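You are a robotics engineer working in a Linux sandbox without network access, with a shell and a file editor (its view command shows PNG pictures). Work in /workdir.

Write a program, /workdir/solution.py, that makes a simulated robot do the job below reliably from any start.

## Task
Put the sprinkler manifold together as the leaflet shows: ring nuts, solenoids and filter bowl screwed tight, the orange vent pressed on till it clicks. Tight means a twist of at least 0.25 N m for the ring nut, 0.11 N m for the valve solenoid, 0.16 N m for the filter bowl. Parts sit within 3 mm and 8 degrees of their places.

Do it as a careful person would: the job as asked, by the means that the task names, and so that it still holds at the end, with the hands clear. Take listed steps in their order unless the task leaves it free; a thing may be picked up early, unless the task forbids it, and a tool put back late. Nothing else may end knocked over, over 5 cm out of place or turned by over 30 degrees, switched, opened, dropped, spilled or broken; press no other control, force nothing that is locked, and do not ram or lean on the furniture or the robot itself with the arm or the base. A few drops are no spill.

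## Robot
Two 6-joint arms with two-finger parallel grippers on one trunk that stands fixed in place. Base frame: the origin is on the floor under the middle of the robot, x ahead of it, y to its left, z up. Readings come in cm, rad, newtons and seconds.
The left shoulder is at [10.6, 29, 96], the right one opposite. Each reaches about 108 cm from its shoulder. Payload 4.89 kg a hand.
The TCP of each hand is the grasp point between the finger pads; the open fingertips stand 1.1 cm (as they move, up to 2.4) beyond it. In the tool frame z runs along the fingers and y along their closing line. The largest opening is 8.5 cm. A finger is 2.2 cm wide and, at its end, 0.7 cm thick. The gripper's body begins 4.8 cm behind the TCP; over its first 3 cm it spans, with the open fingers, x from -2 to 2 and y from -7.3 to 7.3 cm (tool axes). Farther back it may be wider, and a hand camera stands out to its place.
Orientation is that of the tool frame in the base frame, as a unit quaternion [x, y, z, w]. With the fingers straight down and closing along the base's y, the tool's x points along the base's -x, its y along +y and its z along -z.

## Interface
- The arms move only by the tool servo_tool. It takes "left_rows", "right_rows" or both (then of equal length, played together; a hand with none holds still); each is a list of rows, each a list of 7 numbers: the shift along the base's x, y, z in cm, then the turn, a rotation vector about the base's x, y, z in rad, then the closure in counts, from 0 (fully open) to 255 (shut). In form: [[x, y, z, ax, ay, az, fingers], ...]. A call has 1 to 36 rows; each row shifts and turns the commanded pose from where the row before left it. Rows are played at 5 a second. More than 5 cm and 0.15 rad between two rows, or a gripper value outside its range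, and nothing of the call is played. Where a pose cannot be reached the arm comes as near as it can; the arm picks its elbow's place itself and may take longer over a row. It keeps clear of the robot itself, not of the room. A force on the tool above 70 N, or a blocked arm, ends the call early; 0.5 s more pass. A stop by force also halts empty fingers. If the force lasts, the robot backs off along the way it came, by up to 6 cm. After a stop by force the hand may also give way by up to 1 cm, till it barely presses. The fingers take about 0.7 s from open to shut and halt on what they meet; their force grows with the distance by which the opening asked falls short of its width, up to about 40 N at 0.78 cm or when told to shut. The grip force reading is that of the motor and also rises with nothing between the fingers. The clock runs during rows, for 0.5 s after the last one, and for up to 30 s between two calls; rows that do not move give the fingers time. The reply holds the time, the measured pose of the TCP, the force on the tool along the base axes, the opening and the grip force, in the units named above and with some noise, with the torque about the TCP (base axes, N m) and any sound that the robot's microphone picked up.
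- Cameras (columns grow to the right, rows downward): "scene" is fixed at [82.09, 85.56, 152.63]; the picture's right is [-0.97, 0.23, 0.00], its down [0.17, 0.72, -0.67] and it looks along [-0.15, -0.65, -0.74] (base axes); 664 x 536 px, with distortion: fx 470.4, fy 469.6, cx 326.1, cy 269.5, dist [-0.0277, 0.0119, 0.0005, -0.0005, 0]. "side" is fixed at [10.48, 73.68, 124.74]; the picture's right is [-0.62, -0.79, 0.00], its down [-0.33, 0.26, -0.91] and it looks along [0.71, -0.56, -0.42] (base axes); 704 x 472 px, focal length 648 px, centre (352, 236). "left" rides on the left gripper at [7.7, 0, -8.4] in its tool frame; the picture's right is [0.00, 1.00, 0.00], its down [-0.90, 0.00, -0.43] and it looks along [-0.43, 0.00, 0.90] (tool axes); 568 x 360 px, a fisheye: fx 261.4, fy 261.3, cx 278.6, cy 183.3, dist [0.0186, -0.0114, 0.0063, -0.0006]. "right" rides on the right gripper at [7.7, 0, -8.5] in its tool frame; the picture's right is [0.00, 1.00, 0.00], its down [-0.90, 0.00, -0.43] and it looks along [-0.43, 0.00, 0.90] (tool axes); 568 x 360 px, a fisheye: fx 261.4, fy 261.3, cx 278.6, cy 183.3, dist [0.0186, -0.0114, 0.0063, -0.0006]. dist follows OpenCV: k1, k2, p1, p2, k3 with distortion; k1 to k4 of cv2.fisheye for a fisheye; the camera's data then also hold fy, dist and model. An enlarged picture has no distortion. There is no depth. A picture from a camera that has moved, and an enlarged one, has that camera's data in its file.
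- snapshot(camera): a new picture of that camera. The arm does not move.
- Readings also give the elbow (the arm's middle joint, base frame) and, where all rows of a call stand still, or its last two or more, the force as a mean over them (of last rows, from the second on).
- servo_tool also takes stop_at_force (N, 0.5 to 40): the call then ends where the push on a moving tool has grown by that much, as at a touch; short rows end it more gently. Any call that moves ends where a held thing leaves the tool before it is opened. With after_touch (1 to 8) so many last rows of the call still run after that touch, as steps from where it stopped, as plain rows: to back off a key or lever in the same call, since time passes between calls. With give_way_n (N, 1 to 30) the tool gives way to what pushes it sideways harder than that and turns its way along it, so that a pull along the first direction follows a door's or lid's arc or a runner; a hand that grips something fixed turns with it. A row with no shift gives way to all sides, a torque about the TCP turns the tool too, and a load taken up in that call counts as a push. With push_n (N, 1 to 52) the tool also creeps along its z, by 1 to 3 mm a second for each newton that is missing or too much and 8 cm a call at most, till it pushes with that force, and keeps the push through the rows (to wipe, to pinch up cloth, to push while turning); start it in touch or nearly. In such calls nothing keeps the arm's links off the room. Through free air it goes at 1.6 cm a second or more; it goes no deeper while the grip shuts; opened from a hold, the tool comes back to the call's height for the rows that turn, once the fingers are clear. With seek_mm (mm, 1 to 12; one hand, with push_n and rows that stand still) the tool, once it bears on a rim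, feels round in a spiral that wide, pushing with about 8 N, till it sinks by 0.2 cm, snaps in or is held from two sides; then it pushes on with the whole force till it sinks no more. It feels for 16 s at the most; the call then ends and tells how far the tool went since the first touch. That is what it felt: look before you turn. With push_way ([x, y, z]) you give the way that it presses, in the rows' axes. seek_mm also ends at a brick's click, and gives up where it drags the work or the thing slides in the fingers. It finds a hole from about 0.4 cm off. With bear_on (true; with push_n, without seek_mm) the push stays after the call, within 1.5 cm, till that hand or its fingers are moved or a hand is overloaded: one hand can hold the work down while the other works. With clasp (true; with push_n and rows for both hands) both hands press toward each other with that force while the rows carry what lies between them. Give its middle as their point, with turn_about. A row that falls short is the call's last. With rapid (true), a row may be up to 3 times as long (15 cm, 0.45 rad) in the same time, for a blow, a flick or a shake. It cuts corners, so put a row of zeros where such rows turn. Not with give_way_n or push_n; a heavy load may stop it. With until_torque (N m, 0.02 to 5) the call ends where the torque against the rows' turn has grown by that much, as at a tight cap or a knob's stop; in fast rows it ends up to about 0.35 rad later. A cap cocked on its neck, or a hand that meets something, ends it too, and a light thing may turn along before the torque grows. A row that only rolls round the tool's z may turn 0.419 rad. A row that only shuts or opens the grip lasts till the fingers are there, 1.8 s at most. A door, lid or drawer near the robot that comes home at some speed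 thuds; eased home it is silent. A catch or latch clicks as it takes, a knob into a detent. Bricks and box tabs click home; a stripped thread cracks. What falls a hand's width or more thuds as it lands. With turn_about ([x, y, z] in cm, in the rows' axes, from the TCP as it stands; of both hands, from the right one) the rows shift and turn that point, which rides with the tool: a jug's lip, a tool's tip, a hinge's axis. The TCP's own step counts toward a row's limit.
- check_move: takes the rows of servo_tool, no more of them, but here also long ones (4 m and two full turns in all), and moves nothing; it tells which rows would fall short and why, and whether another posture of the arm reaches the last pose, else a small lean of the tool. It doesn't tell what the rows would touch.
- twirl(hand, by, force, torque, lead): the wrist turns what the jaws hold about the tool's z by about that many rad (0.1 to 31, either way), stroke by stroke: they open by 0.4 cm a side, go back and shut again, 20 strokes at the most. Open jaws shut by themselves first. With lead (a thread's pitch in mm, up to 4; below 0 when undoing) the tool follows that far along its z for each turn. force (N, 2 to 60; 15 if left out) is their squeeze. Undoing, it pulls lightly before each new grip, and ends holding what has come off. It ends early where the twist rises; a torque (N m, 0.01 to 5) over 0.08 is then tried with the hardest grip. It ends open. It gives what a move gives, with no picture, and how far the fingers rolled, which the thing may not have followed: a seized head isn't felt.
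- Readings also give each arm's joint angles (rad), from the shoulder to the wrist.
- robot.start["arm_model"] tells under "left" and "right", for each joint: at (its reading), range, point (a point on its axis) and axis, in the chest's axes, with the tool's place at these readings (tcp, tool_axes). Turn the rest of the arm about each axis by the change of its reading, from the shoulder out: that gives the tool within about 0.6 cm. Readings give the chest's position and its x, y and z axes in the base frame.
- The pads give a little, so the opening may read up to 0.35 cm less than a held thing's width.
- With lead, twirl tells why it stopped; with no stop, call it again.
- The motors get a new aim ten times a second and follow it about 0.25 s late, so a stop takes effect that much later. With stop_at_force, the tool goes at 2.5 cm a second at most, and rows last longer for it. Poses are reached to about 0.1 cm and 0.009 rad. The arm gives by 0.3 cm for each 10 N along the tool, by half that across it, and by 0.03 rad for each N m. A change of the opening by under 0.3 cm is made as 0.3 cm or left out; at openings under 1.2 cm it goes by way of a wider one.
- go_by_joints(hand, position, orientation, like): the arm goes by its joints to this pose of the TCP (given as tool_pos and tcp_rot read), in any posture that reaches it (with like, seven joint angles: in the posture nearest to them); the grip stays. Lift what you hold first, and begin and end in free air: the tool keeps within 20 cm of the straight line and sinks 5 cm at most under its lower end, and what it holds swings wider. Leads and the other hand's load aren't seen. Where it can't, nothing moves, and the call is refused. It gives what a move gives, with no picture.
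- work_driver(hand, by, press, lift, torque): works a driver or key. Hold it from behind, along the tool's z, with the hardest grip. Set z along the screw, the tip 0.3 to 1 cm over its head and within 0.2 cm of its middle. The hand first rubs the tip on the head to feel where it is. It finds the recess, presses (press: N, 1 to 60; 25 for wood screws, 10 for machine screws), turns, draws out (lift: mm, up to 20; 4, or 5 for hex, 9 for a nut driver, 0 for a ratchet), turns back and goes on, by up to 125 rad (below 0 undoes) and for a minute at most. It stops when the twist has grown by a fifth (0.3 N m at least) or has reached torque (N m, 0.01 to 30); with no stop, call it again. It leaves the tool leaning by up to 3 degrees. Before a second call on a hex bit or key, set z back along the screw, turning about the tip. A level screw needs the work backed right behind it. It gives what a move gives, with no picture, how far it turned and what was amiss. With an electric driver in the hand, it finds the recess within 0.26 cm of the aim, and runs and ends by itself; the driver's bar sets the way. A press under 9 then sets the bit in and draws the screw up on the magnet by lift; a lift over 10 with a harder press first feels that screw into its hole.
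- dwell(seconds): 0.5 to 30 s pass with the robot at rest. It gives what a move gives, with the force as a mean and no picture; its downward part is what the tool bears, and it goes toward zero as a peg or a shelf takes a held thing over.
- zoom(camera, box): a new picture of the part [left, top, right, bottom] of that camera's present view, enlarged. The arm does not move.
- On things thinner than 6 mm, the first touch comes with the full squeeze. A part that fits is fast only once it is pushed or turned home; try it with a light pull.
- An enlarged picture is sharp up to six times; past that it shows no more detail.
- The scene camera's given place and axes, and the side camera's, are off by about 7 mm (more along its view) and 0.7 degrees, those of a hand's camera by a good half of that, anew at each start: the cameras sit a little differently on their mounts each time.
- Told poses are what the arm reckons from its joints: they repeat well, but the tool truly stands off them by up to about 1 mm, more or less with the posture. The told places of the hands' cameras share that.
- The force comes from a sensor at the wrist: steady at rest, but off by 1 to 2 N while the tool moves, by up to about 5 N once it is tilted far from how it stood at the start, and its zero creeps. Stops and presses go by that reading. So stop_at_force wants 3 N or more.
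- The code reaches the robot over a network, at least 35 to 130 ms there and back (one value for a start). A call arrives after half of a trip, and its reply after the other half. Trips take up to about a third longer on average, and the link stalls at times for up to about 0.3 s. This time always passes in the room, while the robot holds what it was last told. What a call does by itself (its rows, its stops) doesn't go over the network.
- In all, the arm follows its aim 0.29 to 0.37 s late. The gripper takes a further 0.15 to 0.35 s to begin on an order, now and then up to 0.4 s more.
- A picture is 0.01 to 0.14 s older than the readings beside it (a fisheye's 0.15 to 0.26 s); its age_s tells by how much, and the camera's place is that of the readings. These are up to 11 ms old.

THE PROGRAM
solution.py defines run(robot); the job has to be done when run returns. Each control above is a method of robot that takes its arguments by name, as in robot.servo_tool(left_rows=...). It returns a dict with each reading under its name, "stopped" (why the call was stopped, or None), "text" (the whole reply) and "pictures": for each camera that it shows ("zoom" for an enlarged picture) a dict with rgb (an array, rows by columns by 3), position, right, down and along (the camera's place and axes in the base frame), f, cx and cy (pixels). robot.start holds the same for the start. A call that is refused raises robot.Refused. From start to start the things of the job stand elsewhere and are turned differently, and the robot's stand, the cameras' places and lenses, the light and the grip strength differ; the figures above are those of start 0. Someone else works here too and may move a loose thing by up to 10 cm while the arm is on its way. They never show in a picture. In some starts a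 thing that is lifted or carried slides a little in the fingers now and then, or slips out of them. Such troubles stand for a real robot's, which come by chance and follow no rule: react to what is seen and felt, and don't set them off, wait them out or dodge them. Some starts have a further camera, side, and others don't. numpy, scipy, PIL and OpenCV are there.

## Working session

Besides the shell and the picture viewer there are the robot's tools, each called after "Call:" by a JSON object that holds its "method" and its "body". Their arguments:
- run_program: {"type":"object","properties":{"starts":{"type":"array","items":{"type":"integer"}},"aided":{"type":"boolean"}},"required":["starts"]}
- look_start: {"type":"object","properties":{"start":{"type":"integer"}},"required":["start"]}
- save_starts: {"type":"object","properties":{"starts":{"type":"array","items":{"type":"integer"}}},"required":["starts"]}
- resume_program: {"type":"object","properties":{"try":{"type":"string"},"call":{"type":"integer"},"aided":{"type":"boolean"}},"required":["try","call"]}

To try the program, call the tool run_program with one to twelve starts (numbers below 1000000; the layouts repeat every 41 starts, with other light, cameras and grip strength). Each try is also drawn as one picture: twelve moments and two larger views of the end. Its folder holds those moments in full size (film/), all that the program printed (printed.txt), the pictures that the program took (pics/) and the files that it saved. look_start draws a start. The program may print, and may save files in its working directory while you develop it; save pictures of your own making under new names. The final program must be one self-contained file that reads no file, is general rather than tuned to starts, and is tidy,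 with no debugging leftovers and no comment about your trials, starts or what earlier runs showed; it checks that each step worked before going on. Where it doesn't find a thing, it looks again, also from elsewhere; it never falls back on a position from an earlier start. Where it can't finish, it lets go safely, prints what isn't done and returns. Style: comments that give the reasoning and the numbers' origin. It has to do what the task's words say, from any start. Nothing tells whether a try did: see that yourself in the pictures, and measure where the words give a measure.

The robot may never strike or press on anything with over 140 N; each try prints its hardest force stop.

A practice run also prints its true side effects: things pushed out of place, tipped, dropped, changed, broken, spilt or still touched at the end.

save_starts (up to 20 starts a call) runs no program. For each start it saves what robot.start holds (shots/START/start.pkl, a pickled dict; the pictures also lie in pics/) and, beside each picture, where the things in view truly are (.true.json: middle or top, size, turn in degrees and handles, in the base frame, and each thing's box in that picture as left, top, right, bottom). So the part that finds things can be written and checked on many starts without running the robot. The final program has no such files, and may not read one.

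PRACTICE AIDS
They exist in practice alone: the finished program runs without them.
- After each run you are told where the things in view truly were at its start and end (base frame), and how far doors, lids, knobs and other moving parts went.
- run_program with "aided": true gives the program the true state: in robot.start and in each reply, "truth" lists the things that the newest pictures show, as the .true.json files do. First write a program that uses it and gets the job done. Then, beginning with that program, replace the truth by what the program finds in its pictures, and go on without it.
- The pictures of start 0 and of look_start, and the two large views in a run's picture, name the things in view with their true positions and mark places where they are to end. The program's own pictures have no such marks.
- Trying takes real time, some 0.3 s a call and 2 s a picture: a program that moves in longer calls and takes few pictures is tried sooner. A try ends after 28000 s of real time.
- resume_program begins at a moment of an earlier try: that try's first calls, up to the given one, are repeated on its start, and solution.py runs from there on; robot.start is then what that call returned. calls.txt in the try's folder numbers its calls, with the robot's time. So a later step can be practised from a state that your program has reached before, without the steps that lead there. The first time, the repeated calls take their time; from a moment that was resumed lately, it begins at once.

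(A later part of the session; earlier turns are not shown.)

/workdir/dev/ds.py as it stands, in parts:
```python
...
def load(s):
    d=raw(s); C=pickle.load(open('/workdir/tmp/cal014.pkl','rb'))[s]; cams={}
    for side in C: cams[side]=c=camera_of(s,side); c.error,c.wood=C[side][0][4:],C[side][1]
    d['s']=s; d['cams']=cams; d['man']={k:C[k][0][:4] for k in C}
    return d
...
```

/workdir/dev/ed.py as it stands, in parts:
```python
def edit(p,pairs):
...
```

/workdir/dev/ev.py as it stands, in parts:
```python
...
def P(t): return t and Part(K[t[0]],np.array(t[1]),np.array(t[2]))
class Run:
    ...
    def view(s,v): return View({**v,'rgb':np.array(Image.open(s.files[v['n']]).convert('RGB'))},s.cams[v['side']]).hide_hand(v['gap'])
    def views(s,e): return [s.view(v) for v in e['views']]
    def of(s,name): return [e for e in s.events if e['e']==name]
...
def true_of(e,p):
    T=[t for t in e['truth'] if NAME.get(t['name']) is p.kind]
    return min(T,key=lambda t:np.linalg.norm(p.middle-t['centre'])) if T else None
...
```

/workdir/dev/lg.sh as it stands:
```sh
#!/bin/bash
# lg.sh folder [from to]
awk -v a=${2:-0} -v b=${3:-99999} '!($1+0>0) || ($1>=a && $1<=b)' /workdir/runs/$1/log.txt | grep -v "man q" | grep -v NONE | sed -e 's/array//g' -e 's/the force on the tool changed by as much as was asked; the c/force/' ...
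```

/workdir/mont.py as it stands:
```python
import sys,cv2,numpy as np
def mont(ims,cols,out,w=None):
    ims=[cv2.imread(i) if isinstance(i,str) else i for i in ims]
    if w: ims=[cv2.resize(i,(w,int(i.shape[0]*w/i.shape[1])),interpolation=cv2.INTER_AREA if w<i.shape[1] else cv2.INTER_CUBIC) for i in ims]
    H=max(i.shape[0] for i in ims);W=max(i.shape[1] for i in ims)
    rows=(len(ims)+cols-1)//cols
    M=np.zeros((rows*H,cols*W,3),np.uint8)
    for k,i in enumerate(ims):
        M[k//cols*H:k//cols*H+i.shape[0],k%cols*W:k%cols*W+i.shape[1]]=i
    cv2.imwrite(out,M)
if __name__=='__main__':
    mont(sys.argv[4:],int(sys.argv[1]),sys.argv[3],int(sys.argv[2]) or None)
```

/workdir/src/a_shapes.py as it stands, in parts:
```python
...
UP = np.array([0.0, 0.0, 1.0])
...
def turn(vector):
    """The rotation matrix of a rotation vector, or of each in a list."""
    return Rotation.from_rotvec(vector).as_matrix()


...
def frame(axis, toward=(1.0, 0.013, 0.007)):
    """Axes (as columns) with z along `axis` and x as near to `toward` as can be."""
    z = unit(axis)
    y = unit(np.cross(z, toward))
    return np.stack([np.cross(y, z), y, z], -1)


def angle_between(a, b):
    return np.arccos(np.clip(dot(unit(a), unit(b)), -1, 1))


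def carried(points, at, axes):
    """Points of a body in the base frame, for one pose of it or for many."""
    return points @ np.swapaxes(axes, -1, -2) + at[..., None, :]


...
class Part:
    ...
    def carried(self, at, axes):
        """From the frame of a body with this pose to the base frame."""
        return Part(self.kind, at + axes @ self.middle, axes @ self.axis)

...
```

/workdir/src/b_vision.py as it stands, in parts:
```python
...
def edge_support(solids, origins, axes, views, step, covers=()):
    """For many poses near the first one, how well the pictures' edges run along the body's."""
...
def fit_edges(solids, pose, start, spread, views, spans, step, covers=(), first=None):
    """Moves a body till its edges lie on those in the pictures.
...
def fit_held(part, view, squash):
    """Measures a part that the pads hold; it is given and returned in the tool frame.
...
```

```bash
cd /workdir; cat > dev/t_turn.py <<'E'
import sys,pickle,numpy as np
for f in sys.argv[1:]:
    L=pickle.load(open(f'runs/{f}/log.pkl','rb')); out=[]; prev={}
    for e in L['events']:
        if e['e']!='examine': continue
        (name,mid,ax),_,_=e['r']; 
        if name not in('ring nut','solenoid','filter bowl','valve solenoid','bowl'): continue
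        T=e['after']['truth']; M=[t for t in T if 'manifold' in t['name']]
        C=[t for t in T if name.split()[-1] in t['name'] and np.linalg.norm(np.array(t['centre'])-mid)<1]
        if not M or not C or mid[2]<79.5: continue
        key=(name,round(mid[0]/3),round(mid[1]/3)); y=C[0].get('yaw'); 
        if y is None: out.append(f'{name}: {C[0]}'); continue
        out.append(f"{name.split()[-1][:3]} z{C[0]['centre'][2]} rel{(y-M[0]['yaw'])%360:.0f} m{M[0]['yaw']}")
    print(f,' | '.join(out))
E
python3 dev/t_turn.py 027_start8{3,4,5,6,7,8,9} 027_start90 | cut -c1-600
```

```text
027_start83 nut z80.7 rel169 m-165.0 | nut z80.1 rel160 m-165.0 | nut z80.7 rel244 m-165.0 | nut z80.1 rel233 m-165.0 | sol z81.8 rel359 m-165.0 | sol z81.4 rel359 m-165.0 | sol z81.8 rel269 m-165.0 | sol z81.4 rel274 m-165.0 | bow z83.0 rel69 m-165.0 | bow z82.4 rel79 m-165.0
027_start84 nut z80.7 rel80 m-19.0 | nut z80.1 rel67 m-27.0 | nut z80.7 rel275 m-27.0 | nut z80.1 rel266 m-27.0 | sol z81.8 rel251 m-26.0 | sol z81.4 rel259 m-26.0 | sol z81.8 rel334 m-26.0 | sol z81.4 rel340 m-26.0 | bow z83.0 rel261 m-26.0 | bow z82.4 rel269 m-26.0
027_start85 nut z80.7 rel348 m-87.0 | nut z80.1 rel337 m-87.0 | nut z80.7 rel4 m-88.0 | nut z80.1 rel352 m-88.0 | sol z81.8 rel70 m-88.0 | sol z81.4 rel78 m-88.0 | sol z81.8 rel268 m-88.0 | sol z81.4 rel268 m-88.0 | bow z83.0 rel48 m-88.0 | bow z82.4 rel53 m-88.0
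027_start86 nut z80.7 rel270 m-75.0 | nut z80.1 rel260 m-76.0 | nut z80.7 rel282 m-76.0 | nut z80.1 rel269 m-76.0 | sol z81.8 rel166 m-76.0 | sol z81.4 rel174 m-76.0 | sol z81.8 rel47 m-76.0 | sol z81.4 rel52 m-76.0 | bow z83.0 rel201 m-77.0 | bow z82.4 rel210 m-77.0
027_start87 nut z80.7 rel304 m-88.0 | nut z80.1 rel293 m-88.0 | nut z80.7 rel161 m-88.0 | nut z80.1 rel151 m-88.0 | sol z81.8 rel178 m-88.0 | sol z81.4 rel184 m-88.0 | sol z81.8 rel28 m-88.0 | sol z81.4 rel36 m-88.0 | bow z83.0 rel305 m-88.0 | bow z82.4 rel312 m-88.0
027_start88 nut z80.7 rel148 m-88.0 | nut z80.1 rel136 m-87.0 | nut z80.7 rel47 m-88.0 | nut z80.1 rel38 m-88.0 | sol z81.8 rel222 m-88.0 | sol z81.4 rel216 m-88.0 | sol z81.8 rel59 m-88.0 | sol z81.4 rel67 m-88.0 | bow z83.0 rel59 m-88.0 | bow z82.4 rel66 m-88.0
027_start89 nut z80.7 rel98 m-83.0 | nut z80.1 rel90 m-83.0 | nut z80.7 rel283 m-83.0 | nut z80.1 rel273 m-84.0 | sol z81.8 rel205 m-84.0 | sol z81.4 rel209 m-84.0 | sol z81.8 rel39 m-84.0 | sol z81.4 rel45 m-84.0 | bow z83.0 rel24 m-84.0 | bow z82.4 rel31 m-84.0
027_start90 nut z80.7 rel315 m166.0 | nut z80.1 rel305 m166.0 | nut z80.7 rel106 m166.0 | nut z80.1 rel97 m166.0 | sol z81.8 rel63 m166.0 | sol z81.4 rel67 m166.0 | sol z81.8 rel147 m166.0 | sol z81.4 rel150 m166.0 | bow z83.0 rel186 m166.0 | bow z82.4 rel189 m166.0
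```

```bash
cd /workdir; dev/lg.sh 027_start86 1680 1900; sed -n '/^def fit_part/,$p' src/b_vision.py; cat dev/t_held.py | head -40
```

```text
spring: the part slipped out of the fingers
 1686 c729 load e0.84 d [0.04 0. 0.02] turned 0.7 tilt 1 err(tool) (([-0.15, 0.01, 0.05]), 0) gap 2.96 pic205
 1686 c729 set_down
 1694 c732 load e0.86 d [-0. 0. -0.] turned 0.1 tilt 0 err(tool) (([-0.13, -0.05, 0. ]), 1) gap 2.96 pic206
 1699 c734 ~ servo {'stop_at_force': 4} force [] [ 73.41 -14.22 78.56] F [-0.5 -0.1 -0.5] Mz 0.05 gap 2.96
 1699 c734 lowered [ 74.03 -14. 76.92] low 1.37 rest 5.1 tilt 0
 1716 c744 examine air vent left OK [ 73.82 -13.86 76.85] tilt 0 e0.58 c0.66 err (([-0.08, 0.14, 0.05]), 0) pic207
 1716 c744 pick left SEAT hand tilt 0 held [0. 0. 1.85] lean 0 w2.9
 1721 c747 pre e0.84 c0.87 d [ 0.01 -0.02 0.03] err (([-0.08, 0.14, 0.05]), 0) gap 3.99 pic210
 1729 c751 load e0.76 d [ 0.01 -0.01 -0.16] turned 0.9 tilt 1 err(tool) (([ 0.16, 0.12, -0.21]), 0) gap 2.96 pic211
 1738 c754 load e0.23 KEPT d [0. 0. 0.] turned 0.0 tilt 0 err(tool) (([-0.51, 0.13, -1.38]), 0) gap 2.93 pic212
 1742 c757 ~ servo {'stop_at_force': 4} force [] [79.55 24.04 85.63] F [0.3 0.3 2.2] Mz -0.01 gap 2.93
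 1742 c757 lowered [79.54 24.18 83.96] low 8.40 rest 5.1 tilt 0
 1749 c758 ~ servo {'push_n': 6, 'seek_mm': 3} it sank and bears again, or is held from two sides; the comm ['the left tool went since the first touch: [0.4, -0.02, -1.85
 1754 c763 load e0.20 KEPT d [0. 0. 0.] turned 0.0 tilt 0 err(tool) (([-0.42, 0.17, -1.36]), 0) gap 2.93 pic214
 1758 c766 ~ servo {'stop_at_force': 4} force [] [79.53 24.03 85.62] F [0.5 0.3 1.4] Mz 0.01 gap 2.93
 1758 c766 lowered [79.52 24.16 83.95] low 8.39 rest 5.1 tilt 0
 1766 c767 ~ servo {'push_n': 6, 'seek_mm': 3} it sank and bears again, or is held from two sides; the comm ['the left tool went since the first touch: [0.26, -0.03, -1.3
 1772 c772 load e0.23 KEPT d [0. 0. 0.] turned 0.0 tilt 0 err(tool) (([-0.39, 0.13, -1.31]), 6) gap 2.93 pic216
 1775 c775 ~ servo {'stop_at_force': 4} force [] [79.59 24.02 85.31] F [0.9 0.2 1.3] Mz 0.0 gap 2.93
 1775 c775 lowered [79.57 24.15 83.64] low 8.08 rest 5.1 tilt 0
 1781 c776 ~ servo {'push_n': 6, 'seek_mm': 3} it sank and bears again, or is held from two sides; the comm ['the left tool went since the first touch: [0.11, 0.07, -0.84
 1782 c777 !!!!! SETBACK the air vent does not go onto its seat
air vent: the air vent does not go onto its seat
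 1782 c777 set_down
 1788 c781 load e0.23 KEPT d [0. 0. 0.] turned 0.0 tilt 0 err(tool) (([-0.37, 0.12, -1.35]), 5) gap 2.93 pic218
 1790 c783 ~ servo {'stop_at_force': 4} force [] [91.01 21.9 78.72] F [0. 0.1 1.7] Mz 0.0 gap 2.93
 1790 c783 lowered [91. 22.03 77.05] low 1.49 rest 5.1 tilt 0
 1794 c785 search
 1825 c804 parts ven(91,22)
 1847 c816 examine air vent left OK [90.72 22.05 75.67] tilt 0 e0.68 c0.96 err (([-0.08, 0.15, 0.07]), 0) pic229
 1847 c816 pick left SEAT hand tilt 0 held [0. 0. 1.85] lean 0 w2.9
 1852 c819 pre e0.78 c1.00 d [-0.02 0.01 0.02] err (([-0.08, 0.15, 0.07]), 0) gap 3.99 pic232
 1861 c823 load e0.68 d [0.02 0. 0.01] turned 0.8 tilt 1 err(tool) (([-0.02, 0.1 , -0.05]), 0) gap 2.96 pic233
 1866 c826 load e0.80 d [ 0.03 -0. -0.08] turned 0.5 tilt 1 err(tool) (([ 0.01, 0.1 , -0.06]), 1) gap 2.96 pic234
 1874 c829 ~ servo {'stop_at_force': 4} force [] [79.56 24.02 82.64] F [-0.9 0.5 2.2] Mz 0.01 gap 2.96
 1874 c829 lowered [79.48 24.17 80.88] low 5.32 rest 5.1 tilt 0
 1885 c838 examine air vent left OK [79.47 24.19 80.86] tilt 0 e0.62 c0.96 err (([-0.03, 0.19, 0.16]), 0) seat [0.01 0.02 0.23] pic236
 1885 c838 press
 1895 c842 pre e0.80 c0.91 d [-0.01 -0.03 -0.01] err (([-0.03, 0.19, 0.16]), 0) gap 0.0 pic239
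The manifold is put together.
def fit_part(part, views, spread=(0.3, 0.3, 0.3, 0.15, 0.15), toward=(1.0, 0.013, 0.007), covers=()):
    """Refines a pose by edges; `spread` is the doubt in shift and lean along the part's own axes."""
    axes = frame(part.axis, toward)

    def pose(x, view):
        return part.middle + axes @ x[:3], axes @ turn([x[3], x[4], 0]), view.camera.error

    x, quality = fit_edges([part.kind.solid], pose, np.zeros(5), spread, views,
                           (0.25, 0.18, 0.12, 0.08), 0.15, covers)
    middle, axes, _ = pose(x, views[0])
    return Part(part.kind, middle, axes[:, 2]), quality


# Directions to begin a search from when nothing is known of a part's axis.
ALL_WAYS = unit(np.vstack([[UP, -UP], circle(10), circle(5) + 1.1 * UP, circle(5) - 1.1 * UP]))


def best_pose(guesses, views, penalty, covers=()):
    """Refines guesses at a part's pose by edges; returns the best, and its edges' and colours' match.

    Colours hardly tell a part's ends apart, nor a small lean, and edges lock on to whatever is
    near. So the best guess is tried again the other way up, upright and leaning to four sides.
    """
    def tried(guess):
        lean = 0.002 if guess.axis is UP else 0.15
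        part, edges = fit_part(guess, views, (0.3, 0.3, 0.3, lean, lean), covers=covers)
        colours = colour_quality(part, views)
        doubt = penalty(part.kind, part.middle[None], part.axis[None])[0]
        return edges + colours - doubt, part, edges, colours

    results = [tried(guess) for guess in guesses]
    part = max(results, key=lambda result: result[0])[1]
    axes = [-part.axis, *unit(part.axis + 0.17 * circle(4) @ frame(part.axis).T)] + [UP] * bool(abs(part.axis[2]) > 0.8)
    results += [tried(Part(part.kind, part.middle, axis)) for axis in axes]
    return max(results, key=lambda result: result[0])[1:]


def fit_held(part, view, squash):
    """Measures a part that the pads hold; it is given and returned in the tool frame.

    They keep it in the plane between them, and leave `squash` of its width if it is of rubber.
    One picture tells little of depth, so a slide is sought only along the fingers and as a lean,
    and is believed only where it fits clearly better.
    """
    def pose(x, view):
        axes = np.diag([1, squash, 1]) @ turn(x[..., 3:] * [0, 1, 0]) @ frame(part.axis)
        return view.tool_at + (part.middle + x[..., :3]) @ view.tool_axes.T, view.tool_axes @ axes, view.camera.error

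    def doubt(x):
        return 5 * x[..., 0] ** 2 + 0.08 * np.abs(x[..., 2]) + np.abs(x[..., 3]) * 4 / part.kind.size ** 3

    slides = np.array([(0, 0, 0, 0), *itertools.product((0, -0.1, 0.1), [0], np.arange(-10, 20) * 0.08,
                                                        np.arange(-10, 11) * 0.06)])
    support = edge_support([part.kind.solid], *pose(slides, view)[:2], [view], 0.1)
    scores = support / support.max() - doubt(slides)
    results = []
    for start in slides[[0, scores.argmax(), np.where(slides[:, 3], -1, scores).argmax()]]:
        x, edges = fit_edges([part.kind.solid], pose, start, (0.08, 0.08, 0.06, 0.025), [view],
                             (0.25, 0.18, 0.12, 0.08), 0.1)
        moved = Part(part.kind, part.middle + x[:3], turn([0, x[3], 0]) @ part.axis)
        results.append((moved, edges - doubt(x) - 0.07 * start.any()))
    return max(results, key=lambda result: result[1])
from ev import *
def prep(s):
    f=f'../tmp/held{s}.pkl'
    R=Run(15,s); ev=R.events; pv=R.of('parts')[0]['views']
    for side in('left','right'):
        cam=R.cams[side]; e0=cam.error.copy(); vs=[View({**v,'rgb':np.array(Image.open(R.files[v['n']]).convert('RGB'))},cam) for v in pv if v['side']==side]
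        r=[fit_edges([PAD_EDGES],lambda x,v:(v.tool_at+v.tool_axes@x[:3],v.tool_axes@turn(x[3:]),e0),np.zeros(6),[.3]*3+[.005]*3,vs,(.3,.2,.12,.08,.06),0.1,first=np.r_[o,0,0,0]) for o in .2*np.r_[np.eye(3),-np.eye(3),[[0,0,0]]]]
        cam.tool_error=max(r,key=lambda r:r[1])[0][:3]
    out=[]
    for a,b in zip(ev,ev[1:]):
        if b['e']!='load': continue
        v=b['views'][0]; d=R.cams[v['side']].tool_error
        if a['e']=='pre': held=P(b['before']); held.middle=held.middle-d*[1,0,1]; n=0
        n+=1
        if n>2 or (s,v['n']) in((0,96),): continue
        width=min((w for _,w in held.kind.holds),key=lambda w:abs(w-v['gap'])); t=true_of(b,held.carried(b['at'],b['axes']))
        out.append((v,pk(held),width,t))
    pickle.dump((R.cams,out),open(f,'wb'))
def pk(p): return (p.kind.name,np.array(p.middle),np.array(p.axis))
def cases(s):
    R=Run(15,s); R.cams,out=pickle.load(open(f'../tmp/held{s}.pkl','rb'))
    for v,h,w,t in out: yield v['n'],R.view(v),P(h),min(1,v['gap']/w),t
def one(s):
    o=[]; rnd=np.random.default_rng(s)
    for n,v,h,sq,t in cases(s):
        p,m=fit_held(h,v,sq); dz=rnd.uniform(.2,1.1); a=rnd.uniform(-.35,.35)*(rnd.random()<.5)
        g=Part(h.kind,p.middle-dz*UP,turn([0,a,0])@p.axis); q,m2=fit_held(g,v,sq)
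        o.append((h.kind.name,[m,*(p.middle-h.middle),angle_between(p.axis,h.axis),m2,*(q.middle-p.middle),angle_between(q.axis,p.axis),dz,a,s,n]))
    return o
if __name__=='__main__':
    O=sum(Pool(2).map(one,(0,1,8,4)),[])
    for k in LEAFLET_ORDER:
        A=np.array([o[1] for o in O if o[0]==k.name]); bad=(np.abs(A[:,6])>.15)|(np.abs(A[:,8])>.22)|(A[:,9]>.1)
        print(k.name,len(A),'m',np.percentile(A[:,0],[0,50]),'still: sd',A[:,1:5].std(0),'max',abs(A[:,1:5]).max(0),'slid: m',np.percentile(A[:,5],[0,50]),'med',np.median(abs(A[:,6:10]),0),'bad',bad.sum())
        for a in A[bad][:3]: print('     ',a[5:])
```

```bash
cd /workdir; sed -n '1,/^def fit_part/p' src/b_vision.py; cat dev/ev.py; cat dev/t_pics.py
```

```text
# ---------------------------------------------------------------- seeing

# Colours as log(red/green), log(blue/green) and log(brightness), each less that of the bench's
# wood in the same camera, which takes out its cast and gain: the mean, then the spread.
COLOURS = [
    ("wood", (0.0, 0.0, -0.1), (0.04, 0.07, 0.4)),
    ("board", (0.12, -0.03, -0.45), (0.04, 0.07, 0.35)),
    ("maroon", (0.52, 0.22, -0.55), (0.1, 0.07, 0.4)),
    ("red", (0.9, 0.16, -0.6), (0.19, 0.13, 0.45)),
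    ("orange", (0.47, -0.48, -0.6), (0.11, 0.2, 0.55)),
    ("orange", (0.2, -0.1, 0.07), (0.05, 0.12, 0.15)),   # washed out where the light falls on it
    ("yellow", (0.0, -0.9, -0.3), (0.09, 0.3, 0.4)),
    ("brass", (0.08, -0.55, -0.6), (0.1, 0.25, 0.55)),
    ("green", (-0.77, -0.13, -0.6), (0.17, 0.11, 0.45)),
    ("blue", (-0.62, 0.77, -0.6), (0.17, 0.1, 0.55)),
    ("grey", (-0.18, 0.33, -0.15), (0.055, 0.07, 0.4)),
    ("black", (-0.13, 0.3, -1.05), (0.07, 0.08, 0.35)),
    ("white", (-0.12, 0.27, 0.2), (0.07, 0.07, 0.3)),
    ("steel", (-0.12, 0.28, -0.15), (0.08, 0.09, 0.4)),
    ("mesh", (-0.12, 0.28, -0.2), (0.07, 0.08, 0.35)),
    ("mesh", (0.01, 0.11, -0.62), (0.045, 0.04, 0.2)),   # where it mirrors the bench
]
WOODS = {"wood", "board"}


class Camera:
    """What is learnt about a hand's camera: how it truly sits, and how it shows the bench's wood."""

    def __init__(self, picture, tool_at, tool_axes):
        self.focal, self.centre = picture["f"], np.array([picture["cx"], picture["cy"]])
        self.size = np.array(picture["rgb"].shape[1::-1])
        # Its told place, in the tool frame.
        self.at = (picture["position"] - tool_at) @ tool_axes
        self.axes = tool_axes.T @ frame(picture["along"], picture["right"])
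        self.error = np.zeros(6)   # shift and turn from its told place, in its own axes
        self.tool_error = np.zeros(3)   # the fingers' shift from their told place, in the tool frame
        self.wood = None

    def align_to_pads(self, views):
        """Finds the error from where the open pads show: up to 1 cm across the view, and 2.4 along it."""
        across, along = np.arange(-10, 11) * 0.1, np.arange(-16, 17) * 0.15
        shifts = np.array([(0, 0, 0), *itertools.product(across, across, along)])
        support = sum(edge_support([PAD_EDGES], view.tool_at - shifts @ view.told_axes.T,
                                   np.broadcast_to(view.tool_axes, (len(shifts), 3, 3)), [view], 0.15) for view in views)
        fits = []
        for _ in range(8):
            shift = shifts[support.argmax()]
            support[np.linalg.norm(shifts - shift, axis=1) < 0.3] = -np.inf
            fits.append(fit_edges([PAD_EDGES], lambda x, view: (view.tool_at, view.tool_axes, x), np.zeros(6),
                                  [0.3, 0.3, 0.6] + [0.007] * 3, views, (0.2, 0.12, 0.08, 0.06), 0.1,
                                  first=np.r_[shift, 0, 0, 0]))
        self.error = max(fits, key=lambda fit: fit[1])[0]

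    def error_with(self, tool_error, twist):
        """The error for another turn of the camera, with the fingertips still showing where they do."""
        tips = (fingertip(0) * UP - self.at) @ self.axes
        seen = turn(-self.error[3:]) @ (tips - self.error[:3])
        return np.r_[tips + tool_error @ self.axes - turn(twist) @ seen, twist]


class View:
    """An enlarged picture, which is a pinhole view."""

    def __init__(self, picture, camera):
        self.rgb, self.camera = picture["rgb"], camera
        self.size = np.array(self.rgb.shape[1::-1])
        self.focal = picture["f"]
        self.centre = np.array([picture["cx"], picture["cy"]]) - 0.5
        self.told_at = np.array(picture["position"], float)
        self.told_axes = frame(picture["along"], picture["right"])
        self.tool_axes = self.told_axes @ camera.axes.T
        self.tool_at = self.told_at + self.tool_axes @ (camera.tool_error - camera.at)
        self.matches = {}
        self.clear = np.pad(self.rgb[3:-3, 3:-3].max(-1) > 3, 3)   # the pixels that count

    def place(self, error=None):
        error = self.camera.error if error is None else error
        return self.told_at + self.told_axes @ error[:3], self.told_axes @ turn(error[3:])

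    def project(self, points, error=None):
        at, axes = self.place(error)
        local = (points - at) @ axes
        return local[..., :2] / np.maximum(local[..., 2:], 0.3) * self.focal + self.centre

    def on_level(self, pixels, height):
        at, axes = self.place()
        rays = np.c_[(pixels - self.centre) / self.focal, np.ones(len(pixels))] @ axes.T
        return at + rays * (height - at[2]) / rays[:, 2:]

    def pick(self, pixels):
        """Row and column of these pixels; those outside the picture go to its border."""
        pixels = (pixels + 0.5).clip(0, self.size - 1).astype(np.int32)
        return pixels[..., 1], pixels[..., 0]

    def hide(self, corners):
        """Leaves out of account what lies within the outline of these points."""
        at, axes = self.place()
        pixels = self.project(corners[(corners - at) @ axes[:, 2] > 0.3]).clip(-2e4, 2e4).astype(np.int32)
        if len(pixels):
            cv2.fillConvexPoly(self.clear.view(np.uint8), cv2.convexHull(pixels), 0)

    def hide_hand(self, gap):
        for box in finger_boxes(gap) + BODY_BOXES[:1]:
            corners = np.array(list(itertools.product(*box)))
            corners += 0.08 * np.sign(corners - corners.mean(0))
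            self.hide(carried(corners, self.tool_at, self.tool_axes))
        return self

    def tones(self):
        """The three numbers by which colours are told apart; the 8 calms the grain of dark pixels."""
        red, green, blue = cv2.split(np.log(cv2.GaussianBlur(np.float32(self.rgb), (0, 0), 0.7) + 8))
        return np.array([red - green, blue - green, (red + green + blue) / 3])

    def likelihood(self, colour):
        """The log of a colour's likelihood, per pixel."""
        def of(means, spreads):
            off = (self.tones - np.float32(self.camera.wood + means)[:, None, None]) / np.float32(spreads)[:, None, None]
            return -0.5 * (off * off).sum(0) - float(np.log(spreads).sum())

        return np.max([of(means, spreads) for name, means, spreads in COLOURS if name == colour], 0)

    def rival(self):
        """A flat chance of anything, or a part's colour where that fits far better: many are near alike."""
        best = np.float32(-1)
        for name in {name for name, _, _ in COLOURS} - WOODS:
            best = np.maximum(best, self.likelihood(name) - 3.5)
        return best

    def match(self, colour):
        """Per pixel, from 1 (surely this colour) to -1 (surely a wood or a rival); 0 where hidden."""
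        if colour not in self.matches:
            rival = np.max([self.rival] + [self.likelihood(name) for name in WOODS - {colour}], 0)
            self.matches[colour] = np.int8((self.likelihood(colour) - rival).clip(-2.5, 2.5) * 50)   # to save memory
        return self.matches[colour] * self.clear / np.float32(125)

    def layers(self, kind):
        """The matches of a kind's colours, and last the penalty for those colours in its halo."""
        own = [self.match(colour) for _, colour in kind.paint]
        return np.array(own + [-np.maximum(np.max(own, 0), 0)])

    def light(self):
        return cv2.GaussianBlur((self.rgb.astype(np.float32) / 255) ** 1.3, (0, 0), 0.8)

    def grain(self):
        """The edge at each pixel as a complex number: twice its normal's angle, and a strength up to 1."""
        slopes = cv2.Sobel(self.light, -1, 1, 0) + 1j * cv2.Sobel(self.light, -1, 0, 1)
        squares = (slopes ** 2).sum(-1) / (self.light.mean(-1) + 0.01) ** 1.5
        return squares / np.maximum(np.abs(squares), 0.4 ** 2)

    def nearest_edges(self, pixels, normals, span):
        """For each pixel the offset along its normal to a near, strong edge, and its strength."""
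        steps = np.arange(-span - 1, span + 1.1, 0.5)
        along = normals[:, None, None, ::-1] * [-1, 1] * np.array([-3, -1.5, 0, 1.5, 3])[:, None]
        grid = pixels[:, None, None] + normals[:, None, None] * steps[:, None, None] + along
        grid = grid.astype(np.float32).reshape(len(pixels), -1, 2)
        profile = cv2.remap(self.light, grid, None, cv2.INTER_LINEAR, borderMode=cv2.BORDER_REPLICATE)
        profile = profile.reshape(len(pixels), -1, 5, 3).mean(2)
        # Contrast relative to the light there, so that edges on black parts count as well.
        slope = np.linalg.norm(profile[:, 2:] - profile[:, :-2], axis=-1)
        slope *= 2.5 / (profile.mean((1, 2))[:, None] + 0.01) ** 0.75
        before, here, after, steps = slope[:, :-2], slope[:, 1:-1], slope[:, 2:], steps[2:-2]
        peaks = here * (here >= after) * (here > before)
        best = np.arange(len(pixels)), (np.sqrt(peaks) * np.exp(-(steps / span) ** 2)).argmax(1)
        bend = np.minimum(before - 2 * here + after, -1e-6)[best]
        return steps[best[1]] + (0.25 * (before - after)[best] / bend).clip(-0.5, 0.5), peaks[best]


def colour_scores(kind, middles, axes, views, layers):
    """For many poses at once: the area (cm2) that the pictures confirm, and the area in sight."""
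    points, colours, areas = kind.dots
    confirmed, in_sight = 0, 0
    for view, layer in zip(views, layers):
        sight = unit(middles - view.place()[0])
        index = np.round(np.degrees(angle_between(axes, sight)) / 10).astype(int)
        spots = middles[:, None] + points[index] @ frame(axes, sight).transpose(0, 2, 1)
        rows, columns = view.pick(view.project(spots))
        confirmed += dot(layer[colours[index], rows, columns], areas[index])
        in_sight += dot(view.clear[rows, columns] * (colours[index] < len(kind.paint)), areas[index])
    return confirmed, in_sight


def colour_quality(part, views):
    """The share of the part's colours that is where it should be, from -1 to 1."""
    layers = [view.layers(part.kind) for view in views]
    confirmed, in_sight = colour_scores(part.kind, part.middle[None], part.axis[None], views, layers)
    return confirmed[0] / max(in_sight[0], 1.0)


def search_colours(kind, views, middle, axes, reach, lean, penalty, random):
    """The few poses that explain the pictures' colours best, by a random search that narrows.

    One search begins from each of `axes`; those that are weak or repeat a better one are given
    up along the way. `reach` and `lean` are the first steps' size, and `penalty` rates poses by
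    what else is known.
    """
    layers = [view.layers(kind) for view in views]
    middles = np.tile(middle, (len(axes), 1))
    for stage in range(16):
        count, tries = len(axes), max(30, 400 // len(axes))
        steps = random.normal(size=(2, count, tries, 3)) * random.uniform(0.2, 1, (2, count, tries, 1))
        steps[:, :, 0] = 0
        middles = (middles[:, None] + steps[0] * max(reach * 0.78 ** stage, 0.04)).reshape(-1, 3)
        axes = unit(axes[:, None] + steps[1] * max(lean * 0.82 ** stage, 0.03)).reshape(-1, 3)
        scores = colour_scores(kind, middles, axes, views, layers)[0] / (kind.area * len(views))
        scores -= penalty(kind, middles, axes)
        best = scores.reshape(count, tries).argmax(1) + tries * np.arange(count)
        best = best[np.argsort(-scores[best])]
        if stage >= 4:
            repeats = np.tril(angle_between(axes[best, None], axes[best]) < 0.25, -1).any(1)
            best = best[~repeats][:max(4, count * 3 // 4)]
        middles, axes = middles[best], axes[best]
        if stage == 4:   # outlines are much the same end for end
            middles, axes = np.r_[middles, middles[:3]], np.r_[axes, -axes[:3]]
    return [Part(kind, middle, axis) for middle, axis in zip(middles, axes)]


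SIGHT_STEPS = np.r_[0.06, 0.1, 0.15, np.arange(0.22, 1.2, 0.12), np.arange(1.3, 9, 0.3)]


def edges_in_sight(solids, origin, axes, view, error, step, covers):
    """Points on a body's edges that a picture shows, their pixels, normals there, and pixels per cm.

    `covers` are other solids, in the base frame, that may hide some of them.
    """
    eye = (view.place(error)[0] - origin) @ axes
    points, tangents = map(np.vstack, zip(*[solid.edges(eye, step) for solid in solids]))
    pixels = view.project(carried(points, origin, axes), error)
    seen = view.clear[view.pick(pixels)]
    for solid, in_base in [(solid, False) for solid in solids] + [(solid, True) for solid in covers]:
        rays = points[seen, None] + unit(eye - points[seen])[:, None] * SIGHT_STEPS[:, None]
        seen[seen] = solid.distance(rays @ axes.T + origin if in_base else rays).min(1) > -0.045
    along = unit(view.project(carried(points + 0.01 * tangents, origin, axes), error) - pixels)
    return points[seen], pixels[seen], along[seen, ::-1] * [1, -1], view.focal / np.linalg.norm(eye - points.mean(0))


def edge_support(solids, origins, axes, views, step, covers=()):
    """For many poses near the first one, how well the pictures' edges run along the body's."""
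    support = np.zeros(len(origins))
    for view in views:
        points, _, normals, scale = edges_in_sight(solids, origins[0], axes[0], view, None, step, covers)
        grain = np.dstack([view.grain.real, view.grain.imag]) * view.clear[..., None]
        grain = cv2.GaussianBlur(grain, (0, 0), 0.08 * scale) @ [1, 1j]
        for some in np.array_split(np.arange(len(origins)), len(origins) // 500 + 1):
            pixels = view.pick(view.project(carried(points, origins[some], axes[some])))
            support[some] += (grain[pixels] @ (normals @ [1, -1j]) ** 2).real
    return support


def fit_edges(solids, pose, start, spread, views, spans, step, covers=(), first=None):
    """Moves a body till its edges lie on those in the pictures.

    `pose(x, view)` gives the body's origin and axes and the camera's error for the numbers x,
    which are expected within `spread` of `start`; the fit begins there, or at `first`. Edges are
    sought within each of `spans` (cm) in turn.
    Returns x and the share of the edges in sight that were met, within 0.4 mm or 0.7 pixels.
    """
    x, firmness, found = np.array(start if first is None else first, float), 1 / np.square(spread), []

    def misses(x):
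        parts = []
        for view, points, targets, normals in found:
            origin, axes, error = pose(x, view)
            parts.append(dot(view.project(points @ axes.T + origin, error) - targets, normals))
        return np.concatenate(parts)

    for span in spans:
        found, trust, slack = [], [], []
        for view in views:
            origin, axes, error = pose(x, view)
            points, pixels, normals, scale = edges_in_sight(solids, origin, axes, view, error, step, covers)
            if len(points) < 8:
                continue
            offsets, strengths = view.nearest_edges(pixels, normals, max(2.5, span * scale))
            found.append((view, points, pixels + normals * offsets[:, None], normals / scale))
            trust.append(np.minimum(1, strengths / 0.12) * (strengths > 0.04))
            slack += [max(0.04, 0.7 / scale)] * len(pixels)
        if not found:
            return x, 0.0
        trust = np.concatenate(trust)
        for narrowing in (2, 4, 6):
            miss = misses(x)
            slopes = np.array([(misses(x + nudge) - miss) / 1e-4 for nudge in 1e-4 * np.eye(len(x))]).T
            # Neighbouring points err together, so each counts as good to 1 mm only.
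            weights = trust / (1 + (miss * narrowing / span) ** 2) ** 2 / 0.1 ** 2
            x = x - np.linalg.solve(slopes.T @ (slopes * weights[:, None]) + np.diag(firmness),
                                    slopes.T @ (weights * miss) + firmness * (x - start))
    return x, float(np.mean(trust * (np.abs(misses(x)) < slack)))


def fit_part(part, views, spread=(0.3, 0.3, 0.3, 0.15, 0.15), toward=(1.0, 0.013, 0.007), covers=()):
from lib import *
from PIL import Image
from multiprocessing import Pool
import os
K={k.name:k for k in LEAFLET_ORDER}
def P(t): return t and Part(K[t[0]],np.array(t[1]),np.array(t[2]))
class Run:
    def __init__(s,run,start):
        s.dir=f'/workdir/runs/{run:03d}_start{start}'; s.start=start; d=pickle.load(open(s.dir+'/log.pkl','rb')); s.events=d['events']; s.d=d; s.cams={}
        s.files=sorted(glob.glob(s.dir+'/pics/*_zoom.png'),key=lambda f:int(os.path.basename(f).split('_')[0]))
        for k,(e,w) in d['cams'].items():
            s.cams[k]=c=camera_of(0 if 'camdict' in d else start,k); c.error,c.wood=e,w; c.__dict__.update(d.get('camdict',{}).get(k,{}))
    def view(s,v): return View({**v,'rgb':np.array(Image.open(s.files[v['n']]).convert('RGB'))},s.cams[v['side']]).hide_hand(v['gap'])
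    def views(s,e): return [s.view(v) for v in e['views']]
    def of(s,name): return [e for e in s.events if e['e']==name]
    def at(s,n): return [e for e in s.events if any(v['n']==n for v in e.get('views',[]))]
    def bench(s,e):
        B=Bench(); B.__dict__.update(s.d['bench']); B.origin,B.yaw=e['origin'],e['yaw']; B.fitted=[(K[n],x) for n,x in e['fitted']]; B.loose=[P(p) for p in e['loose']]; B.update(); return B
def true_of(e,p):
    T=[t for t in e['truth'] if NAME.get(t['name']) is p.kind]
    return min(T,key=lambda t:np.linalg.norm(p.middle-t['centre'])) if T else None
def label(im,text): cv2.putText(im,text,(6,26),0,0.9,(0,255,255),2); return im
from ev import *
import sys
ims=[]
for a in sys.argv[1:]:
    run,start,ns=a.split(':'); R=Run(int(run),int(start)); ims+=[label(np.array(Image.open(R.files[int(n)]).convert('RGB'))[...,::-1].copy(),f'{start}:{n}') for n in ns.split(',')]
mont(ims,min(4,len(ims)),'/workdir/tmp/m.png',400)
```

```bash
cd /workdir/dev; cat lib.py | head -40; python3 t_pics.py 27:86:211,212,214,234
```

```text
import glob,sys,pickle,time
sys.path.insert(0,'/workdir')
from mont import mont
exec(''.join(open(f).read() for f in sorted(glob.glob('/workdir/src/[a-z]_*.py'))))
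np.set_printoptions(precision=2,suppress=True,linewidth=200)
NAME={'valve diaphragm':DIAPHRAGM,'bonnet spring':SPRING,'valve bonnet':BONNET,'ring nut':NUT,'valve solenoid':SOLENOID,'filter screen':SCREEN,'filter bowl':BOWL,'air vent':VENT}
def draw(view,things,gamma=0.7):
    im=(255*(view.rgb[...,::-1]/255.)**gamma).astype(np.uint8).copy()
    im[~view.clear]=im[~view.clear]//2+np.uint8([60,0,0])
    for t in things:
        sol,o,F=([t.kind.solid],t.middle,frame(t.axis)) if isinstance(t,Part) else t
        eye=(view.place()[0]-o)@F; P=np.vstack([s.edges(eye,0.15)[0] for s in sol])
        rays=P[:,None]+unit(eye-P)[:,None]*SIGHT_STEPS[:,None]
        P=P[np.all([s.distance(rays).min(1)>-0.045 for s in sol],0)]
        for u in view.project(P@F.T+o).clip(-1e4,1e4): cv2.circle(im,tuple(np.round(u*16).astype(int)),12,(255,0,255),-1,cv2.LINE_AA,4)
    return im
def camera_of(start,side):
    st=pickle.load(open(f'/workdir/shots/{start}/start.pkl','rb')); return Camera(st['pictures'][side],np.array(st[side+'_tool_pos']),Rotation.from_quat(st[side+'_tcp_rot']).as_matrix())
CAMERA_AT=np.array([7.7,0,-8.45]); CAMERA_AXES=turn([0,-.445,0])@spin(np.pi/2)
```

View /workdir/tmp/m.png

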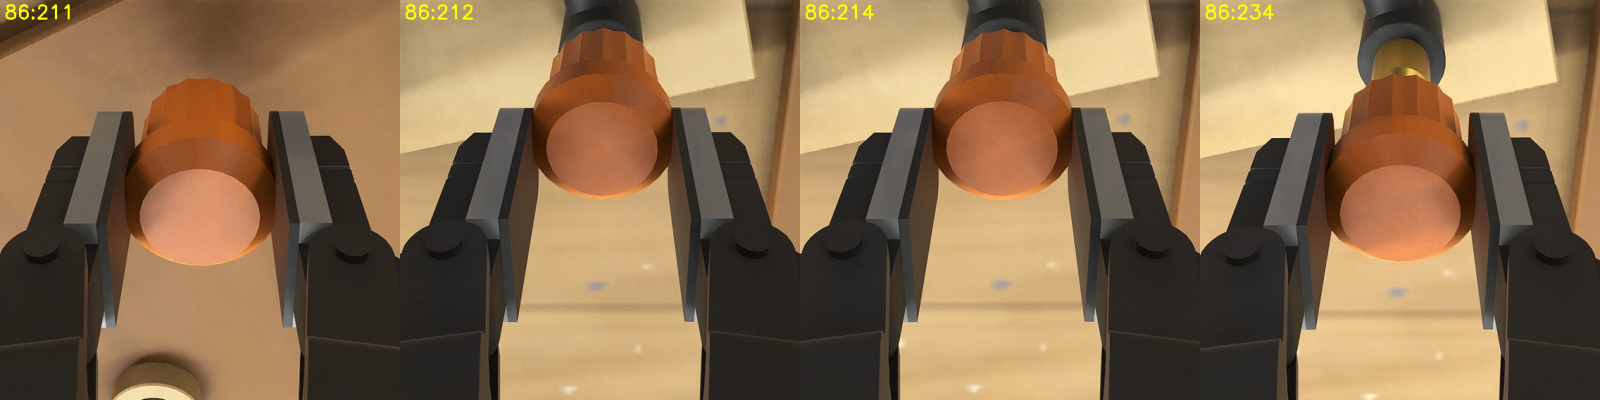

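```bash
cd /workdir/dev; cat > t_slides.py <<'E'
from ev import *
import re
for d in sorted(glob.glob('/workdir/runs/0[12]*_start*/log.pkl')):
    run,start=map(int,re.findall(r'(\d+)_start(\d+)',d)[0])
    if run<15: continue
    try: ev=pickle.load(open(d,'rb'))['events']
    except Exception: continue
    prev=None
    for e in ev:
        if e['e']=='pre': prev=None
        if e['e']!='load': continue
        held=P(e['before']); t=true_of(e,held.carried(e['at'],e['axes']))
        if not t: continue
        loc=(np.array(t['centre'])-e['at'])@e['axes']
        ref=held.middle if prev is None else prev
        dl=loc-ref
        if np.hypot(dl[0],dl[2])>0.42 and np.linalg.norm(dl)<4: print(run,start,e['views'][0]['n'],held.kind.name,'first' if prev is None else 'later','slide',dl,'found',P(e['r']).middle-held.middle,'turn',round(np.degrees(angle_between(P(e['r']).axis,held.axis))),'tilt',t.get('tilt'),'hand',round(np.degrees(angle_between(e['axes'][:,2],-UP))),'down(tool)',-UP@e['axes'],'gap',e['views'][0]['gap'])
        prev=loc
E
python3 t_slides.py
```

```text
17 52 71 spring first slide [ 0.1  -0.15  0.44] found [-0.   -0.01  0.72] turn 0 tilt 93 hand 4 down(tool) [ 0.06 -0.    1.  ] gap 1.4
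23 50 244 solenoid later slide [ 0.05 -0.01  0.42] found [ 0.02 -0.    0.32] turn 0 tilt 0 hand 0 down(tool) [-0.  0.  1.] gap 2.56
23 50 279 solenoid first slide [-0.34 -0.22  0.51] found [ 0.   -0.01  0.4 ] turn 3 tilt 90 hand 30 down(tool) [ 0.5  -0.    0.87] gap 4.09
23 63 269 solenoid later slide [-1.09  0.08  1.16] found [0.01 0.04 0.32] turn 17 tilt 5 hand 60 down(tool) [-0.87 -0.01  0.49] gap 2.59
27 85 184 filter bowl later slide [ 0.05 -0.04  0.75] found [ 0.02 -0.    0.82] turn 0 tilt 1 hand 0 down(tool) [-0.01  0.    1.  ] gap 3.64
27 86 212 air vent later slide [ 0.67 -0.    1.17] found [0. 0. 0.] turn 0 tilt 0 hand 1 down(tool) [-0.01 -0.    1.  ] gap 2.93
27 88 74 bonnet later slide [-0.02 -0.01  0.6 ] found [ 0.01 -0.    0.61] turn 0 tilt 0 hand 0 down(tool) [0. 0. 1.] gap 2.93
```

```bash
cd /workdir; grep -h "load e" runs/027_*/log.txt runs/017_*/log.txt runs/023_*/log.txt | awk '{print substr($4,2)}' | sort -n | awk '{a[NR]=$1} END{print NR, a[1],a[int(NR*.01)],a[int(NR*.02)],a[int(NR*.05)],a[int(NR*.1)],a[int(NR*.5)]}'; grep "load e0.[0-3]" runs/027_*/log.txt runs/017_*/log.txt runs/023_*/log.txt | sed -e 's/array//g;s/runs.//;s/.log.txt//' -e 's/  */ /g' | cut -c1-150
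```

```text
641 0.20 0.33 0.43 0.54 0.62 0.80
027_start85: 1320 c606 load e0.39 d [-0.12 -0. -0.18] turned 0.1 tilt 97 err(tool) (([ 0.15, -0.04, -0.36]), 96) gap 3.72 pic177
027_start86: 1738 c754 load e0.23 KEPT d [0. 0. 0.] turned 0.0 tilt 0 err(tool) (([-0.51, 0.13, -1.38]), 0) gap 2.93 pic212
027_start86: 1754 c763 load e0.20 KEPT d [0. 0. 0.] turned 0.0 tilt 0 err(tool) (([-0.42, 0.17, -1.36]), 0) gap 2.93 pic214
027_start86: 1772 c772 load e0.23 KEPT d [0. 0. 0.] turned 0.0 tilt 0 err(tool) (([-0.39, 0.13, -1.31]), 6) gap 2.93 pic216
027_start86: 1788 c781 load e0.23 KEPT d [0. 0. 0.] turned 0.0 tilt 0 err(tool) (([-0.37, 0.12, -1.35]), 5) gap 2.93 pic218
023_start46: 225 c103 load e0.33 d [0.14 0. 0.33] turned 0.1 tilt 0 err(tool) (([-0.08, -0.04, 0.29]), 1) gap 0.85 pic41
023_start50: 1727 c780 load e0.36 d [ 0. -0.01 0.4 ] turned 2.8 tilt 93 err(tool) (([ 0.35, 0.21, -0.11]), 90) gap 4.09 pic279
023_start53: 3125 c1457 load e0.33 d [-0.02 -0.01 -0.01] turned 0.1 tilt 0 err(tool) (([-0.2 , 0.13, -0.13]), 178) gap 2.51 pic563
023_start53: 3182 c1475 load e0.34 d [-0. -0. -0.] turned 0.1 tilt 0 err(tool) (([-0.24, 0.06, -0.06]), 180) gap 2.51 pic567
```

```bash
cd /workdir/dev; cat > t_held2.py <<'E'
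from ev import *
def fit_held2(part, view, squash):
    def pose(x, view):
        axes = np.diag([1, squash, 1]) @ turn(x[..., 3:] * [0, 1, 0]) @ frame(part.axis)
        return view.tool_at + (part.middle + x[..., :3]) @ view.tool_axes.T, view.tool_axes @ axes, view.camera.error

    def doubt(x):
        return np.minimum(5 * x[..., 0] ** 2, 0.2) + 0.08 * np.abs(x[..., 2]) + np.abs(x[..., 3]) * 4 / part.kind.size ** 3

    slides = np.array([(0, 0, 0, 0), *itertools.product(np.arange(-10, 11) * 0.1, [0], np.arange(-10, 20) * 0.08,
                                                        np.arange(-10, 11) * 0.06)])
    support = edge_support([part.kind.solid], *pose(slides, view)[:2], [view], 0.1)
    scores = support / support.max() - doubt(slides)
    results = []
    along, straight = np.abs(slides[:, 0]) < 0.15, slides[:, 3] == 0
    for start in slides[list({0} | {np.where(some, scores, -1).argmax() for some in (True, along, straight, along & straight)})]:
        x, edges = fit_edges([part.kind.solid], pose, start, (0.08, 0.08, 0.06, 0.025), [view],
                             (0.25, 0.18, 0.12, 0.08), 0.1)
        moved = Part(part.kind, part.middle + x[:3], turn([0, x[3], 0]) @ part.axis)
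        results.append((moved, edges - doubt(x) - 0.07 * start.any()))
    return max(results, key=lambda result: result[1])
def one(a):
    R=Run(*a); o=[]
    for e in R.of('load'):
        v=R.views(e)[0]; h=P(e['before']); sq=min(1,e['views'][0]['gap']/e['width']); t0=time.time()
        p,m=fit_held(h,v,sq); t1=time.time(); q,n=fit_held2(h,v,sq); t2=time.time()
        t=true_of(e,h.carried(e['at'],e['axes']))
        if np.linalg.norm(p.middle-q.middle)>.06 or angle_between(p.axis,q.axis)>.03:
            print(a,e['views'][0]['n'],h.kind.name,f'{m:.2f}',p.middle-h.middle,round(np.degrees(angle_between(p.axis,h.axis))),f'-> {n:.2f}',q.middle-h.middle,round(np.degrees(angle_between(q.axis,h.axis))),'true',t and (np.array(t['centre'])-e['at'])@e['axes']-h.middle,flush=True)
        o.append((t1-t0,t2-t1))
    return o
if __name__=='__main__':
    O=sum(Pool(2).map(one,[(27,s) for s in range(83,91)]+[(23,63),(23,50),(23,46),(23,53)],1),[]); print(len(O),np.mean(O,0))
E
OMP_NUM_THREADS=1 timeout 570 python3 t_held2.py
```

```text
(27, 87) 43 spring 0.59 [0.04 0.01 0.02] 0 -> 0.62 [-0.03  0.01  0.15] 0 true [ 0.13 -0.01  0.07]
(27, 86) 212 air vent 0.23 [0.01 0.03 0.  ] 0 -> 0.59 [0.61 0.   1.12] 1 true [ 0.51 -0.13  1.38]
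(27, 86) 214 air vent 0.20 [ 0.02 -0.    0.  ] 0 -> 0.52 [0.61 0.   1.12] 1 true [ 0.42 -0.17  1.35]
(27, 86) 216 air vent 0.23 [ 0.16 -0.    1.55] 0 -> 0.52 [0.57 0.   0.96] 7 true [ 0.39 -0.13  1.31]
(27, 86) 218 air vent 0.23 [ 0.16 -0.    1.55] 0 -> 0.45 [0.59 0.   1.03] 4 true [ 0.37 -0.12  1.35]
(27, 90) 142 solenoid 0.60 [-0.1  -0.01 -0.23] 0 -> 0.67 [-0.3   0.   -0.01] 0 true [-0.2  -0.01  0.12]
(23, 63) 228 solenoid 0.49 [-0.09 -0.04 -0.47] 0 -> 0.51 [-0.5  -0.   -0.02] 0 true [-0.27  0.03 -0.03]
(23, 46) 41 diaphragm 0.33 [0.14 0.   0.33] 0 -> 0.60 [ 0.31 -0.03 -0.01] 0 true [0.21 0.04 0.04]
(23, 50) 131 spring 0.70 [-0.01  0.    0.07] 4 -> 0.69 [-0.01 -0.01 -0.01] 0 true [-0.08  0.08 -0.15]
435 [0.13 0.23]
```

```bash
cd /workdir; cp -r src src_bak_1715; cat > tmp/e1.py <<'E'
import sys; sys.path.insert(0,'/workdir/dev')
from ed import edit
edit('src/b_vision.py',[
(("    They keep it in the plane between them","    \"\"\"\n    def pose(x, view):\n        axes = np.diag"),
"""    They keep it in the plane between them, and leave `squash` of its width if it is of rubber.
    One picture tells little of depth, so a slide across the fingers, which gravity seldom brings
    about, is believed only where it fits far better than one along them.
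"""),
])
E
cat dev/ed.py
```

```text
def edit(p,pairs):
    p='/workdir/'+p; s=open(p).read()
    for a,b in pairs:
        if isinstance(a,tuple):
            i=s.index(a[0]); j=s.index(a[1],i) if a[1] else len(s); s=s[:i]+b+s[j:]
        else:
            assert s.count(a)==1,(p,a,s.count(a)); s=s.replace(a,b)
    open(p,'w').write(s)
```

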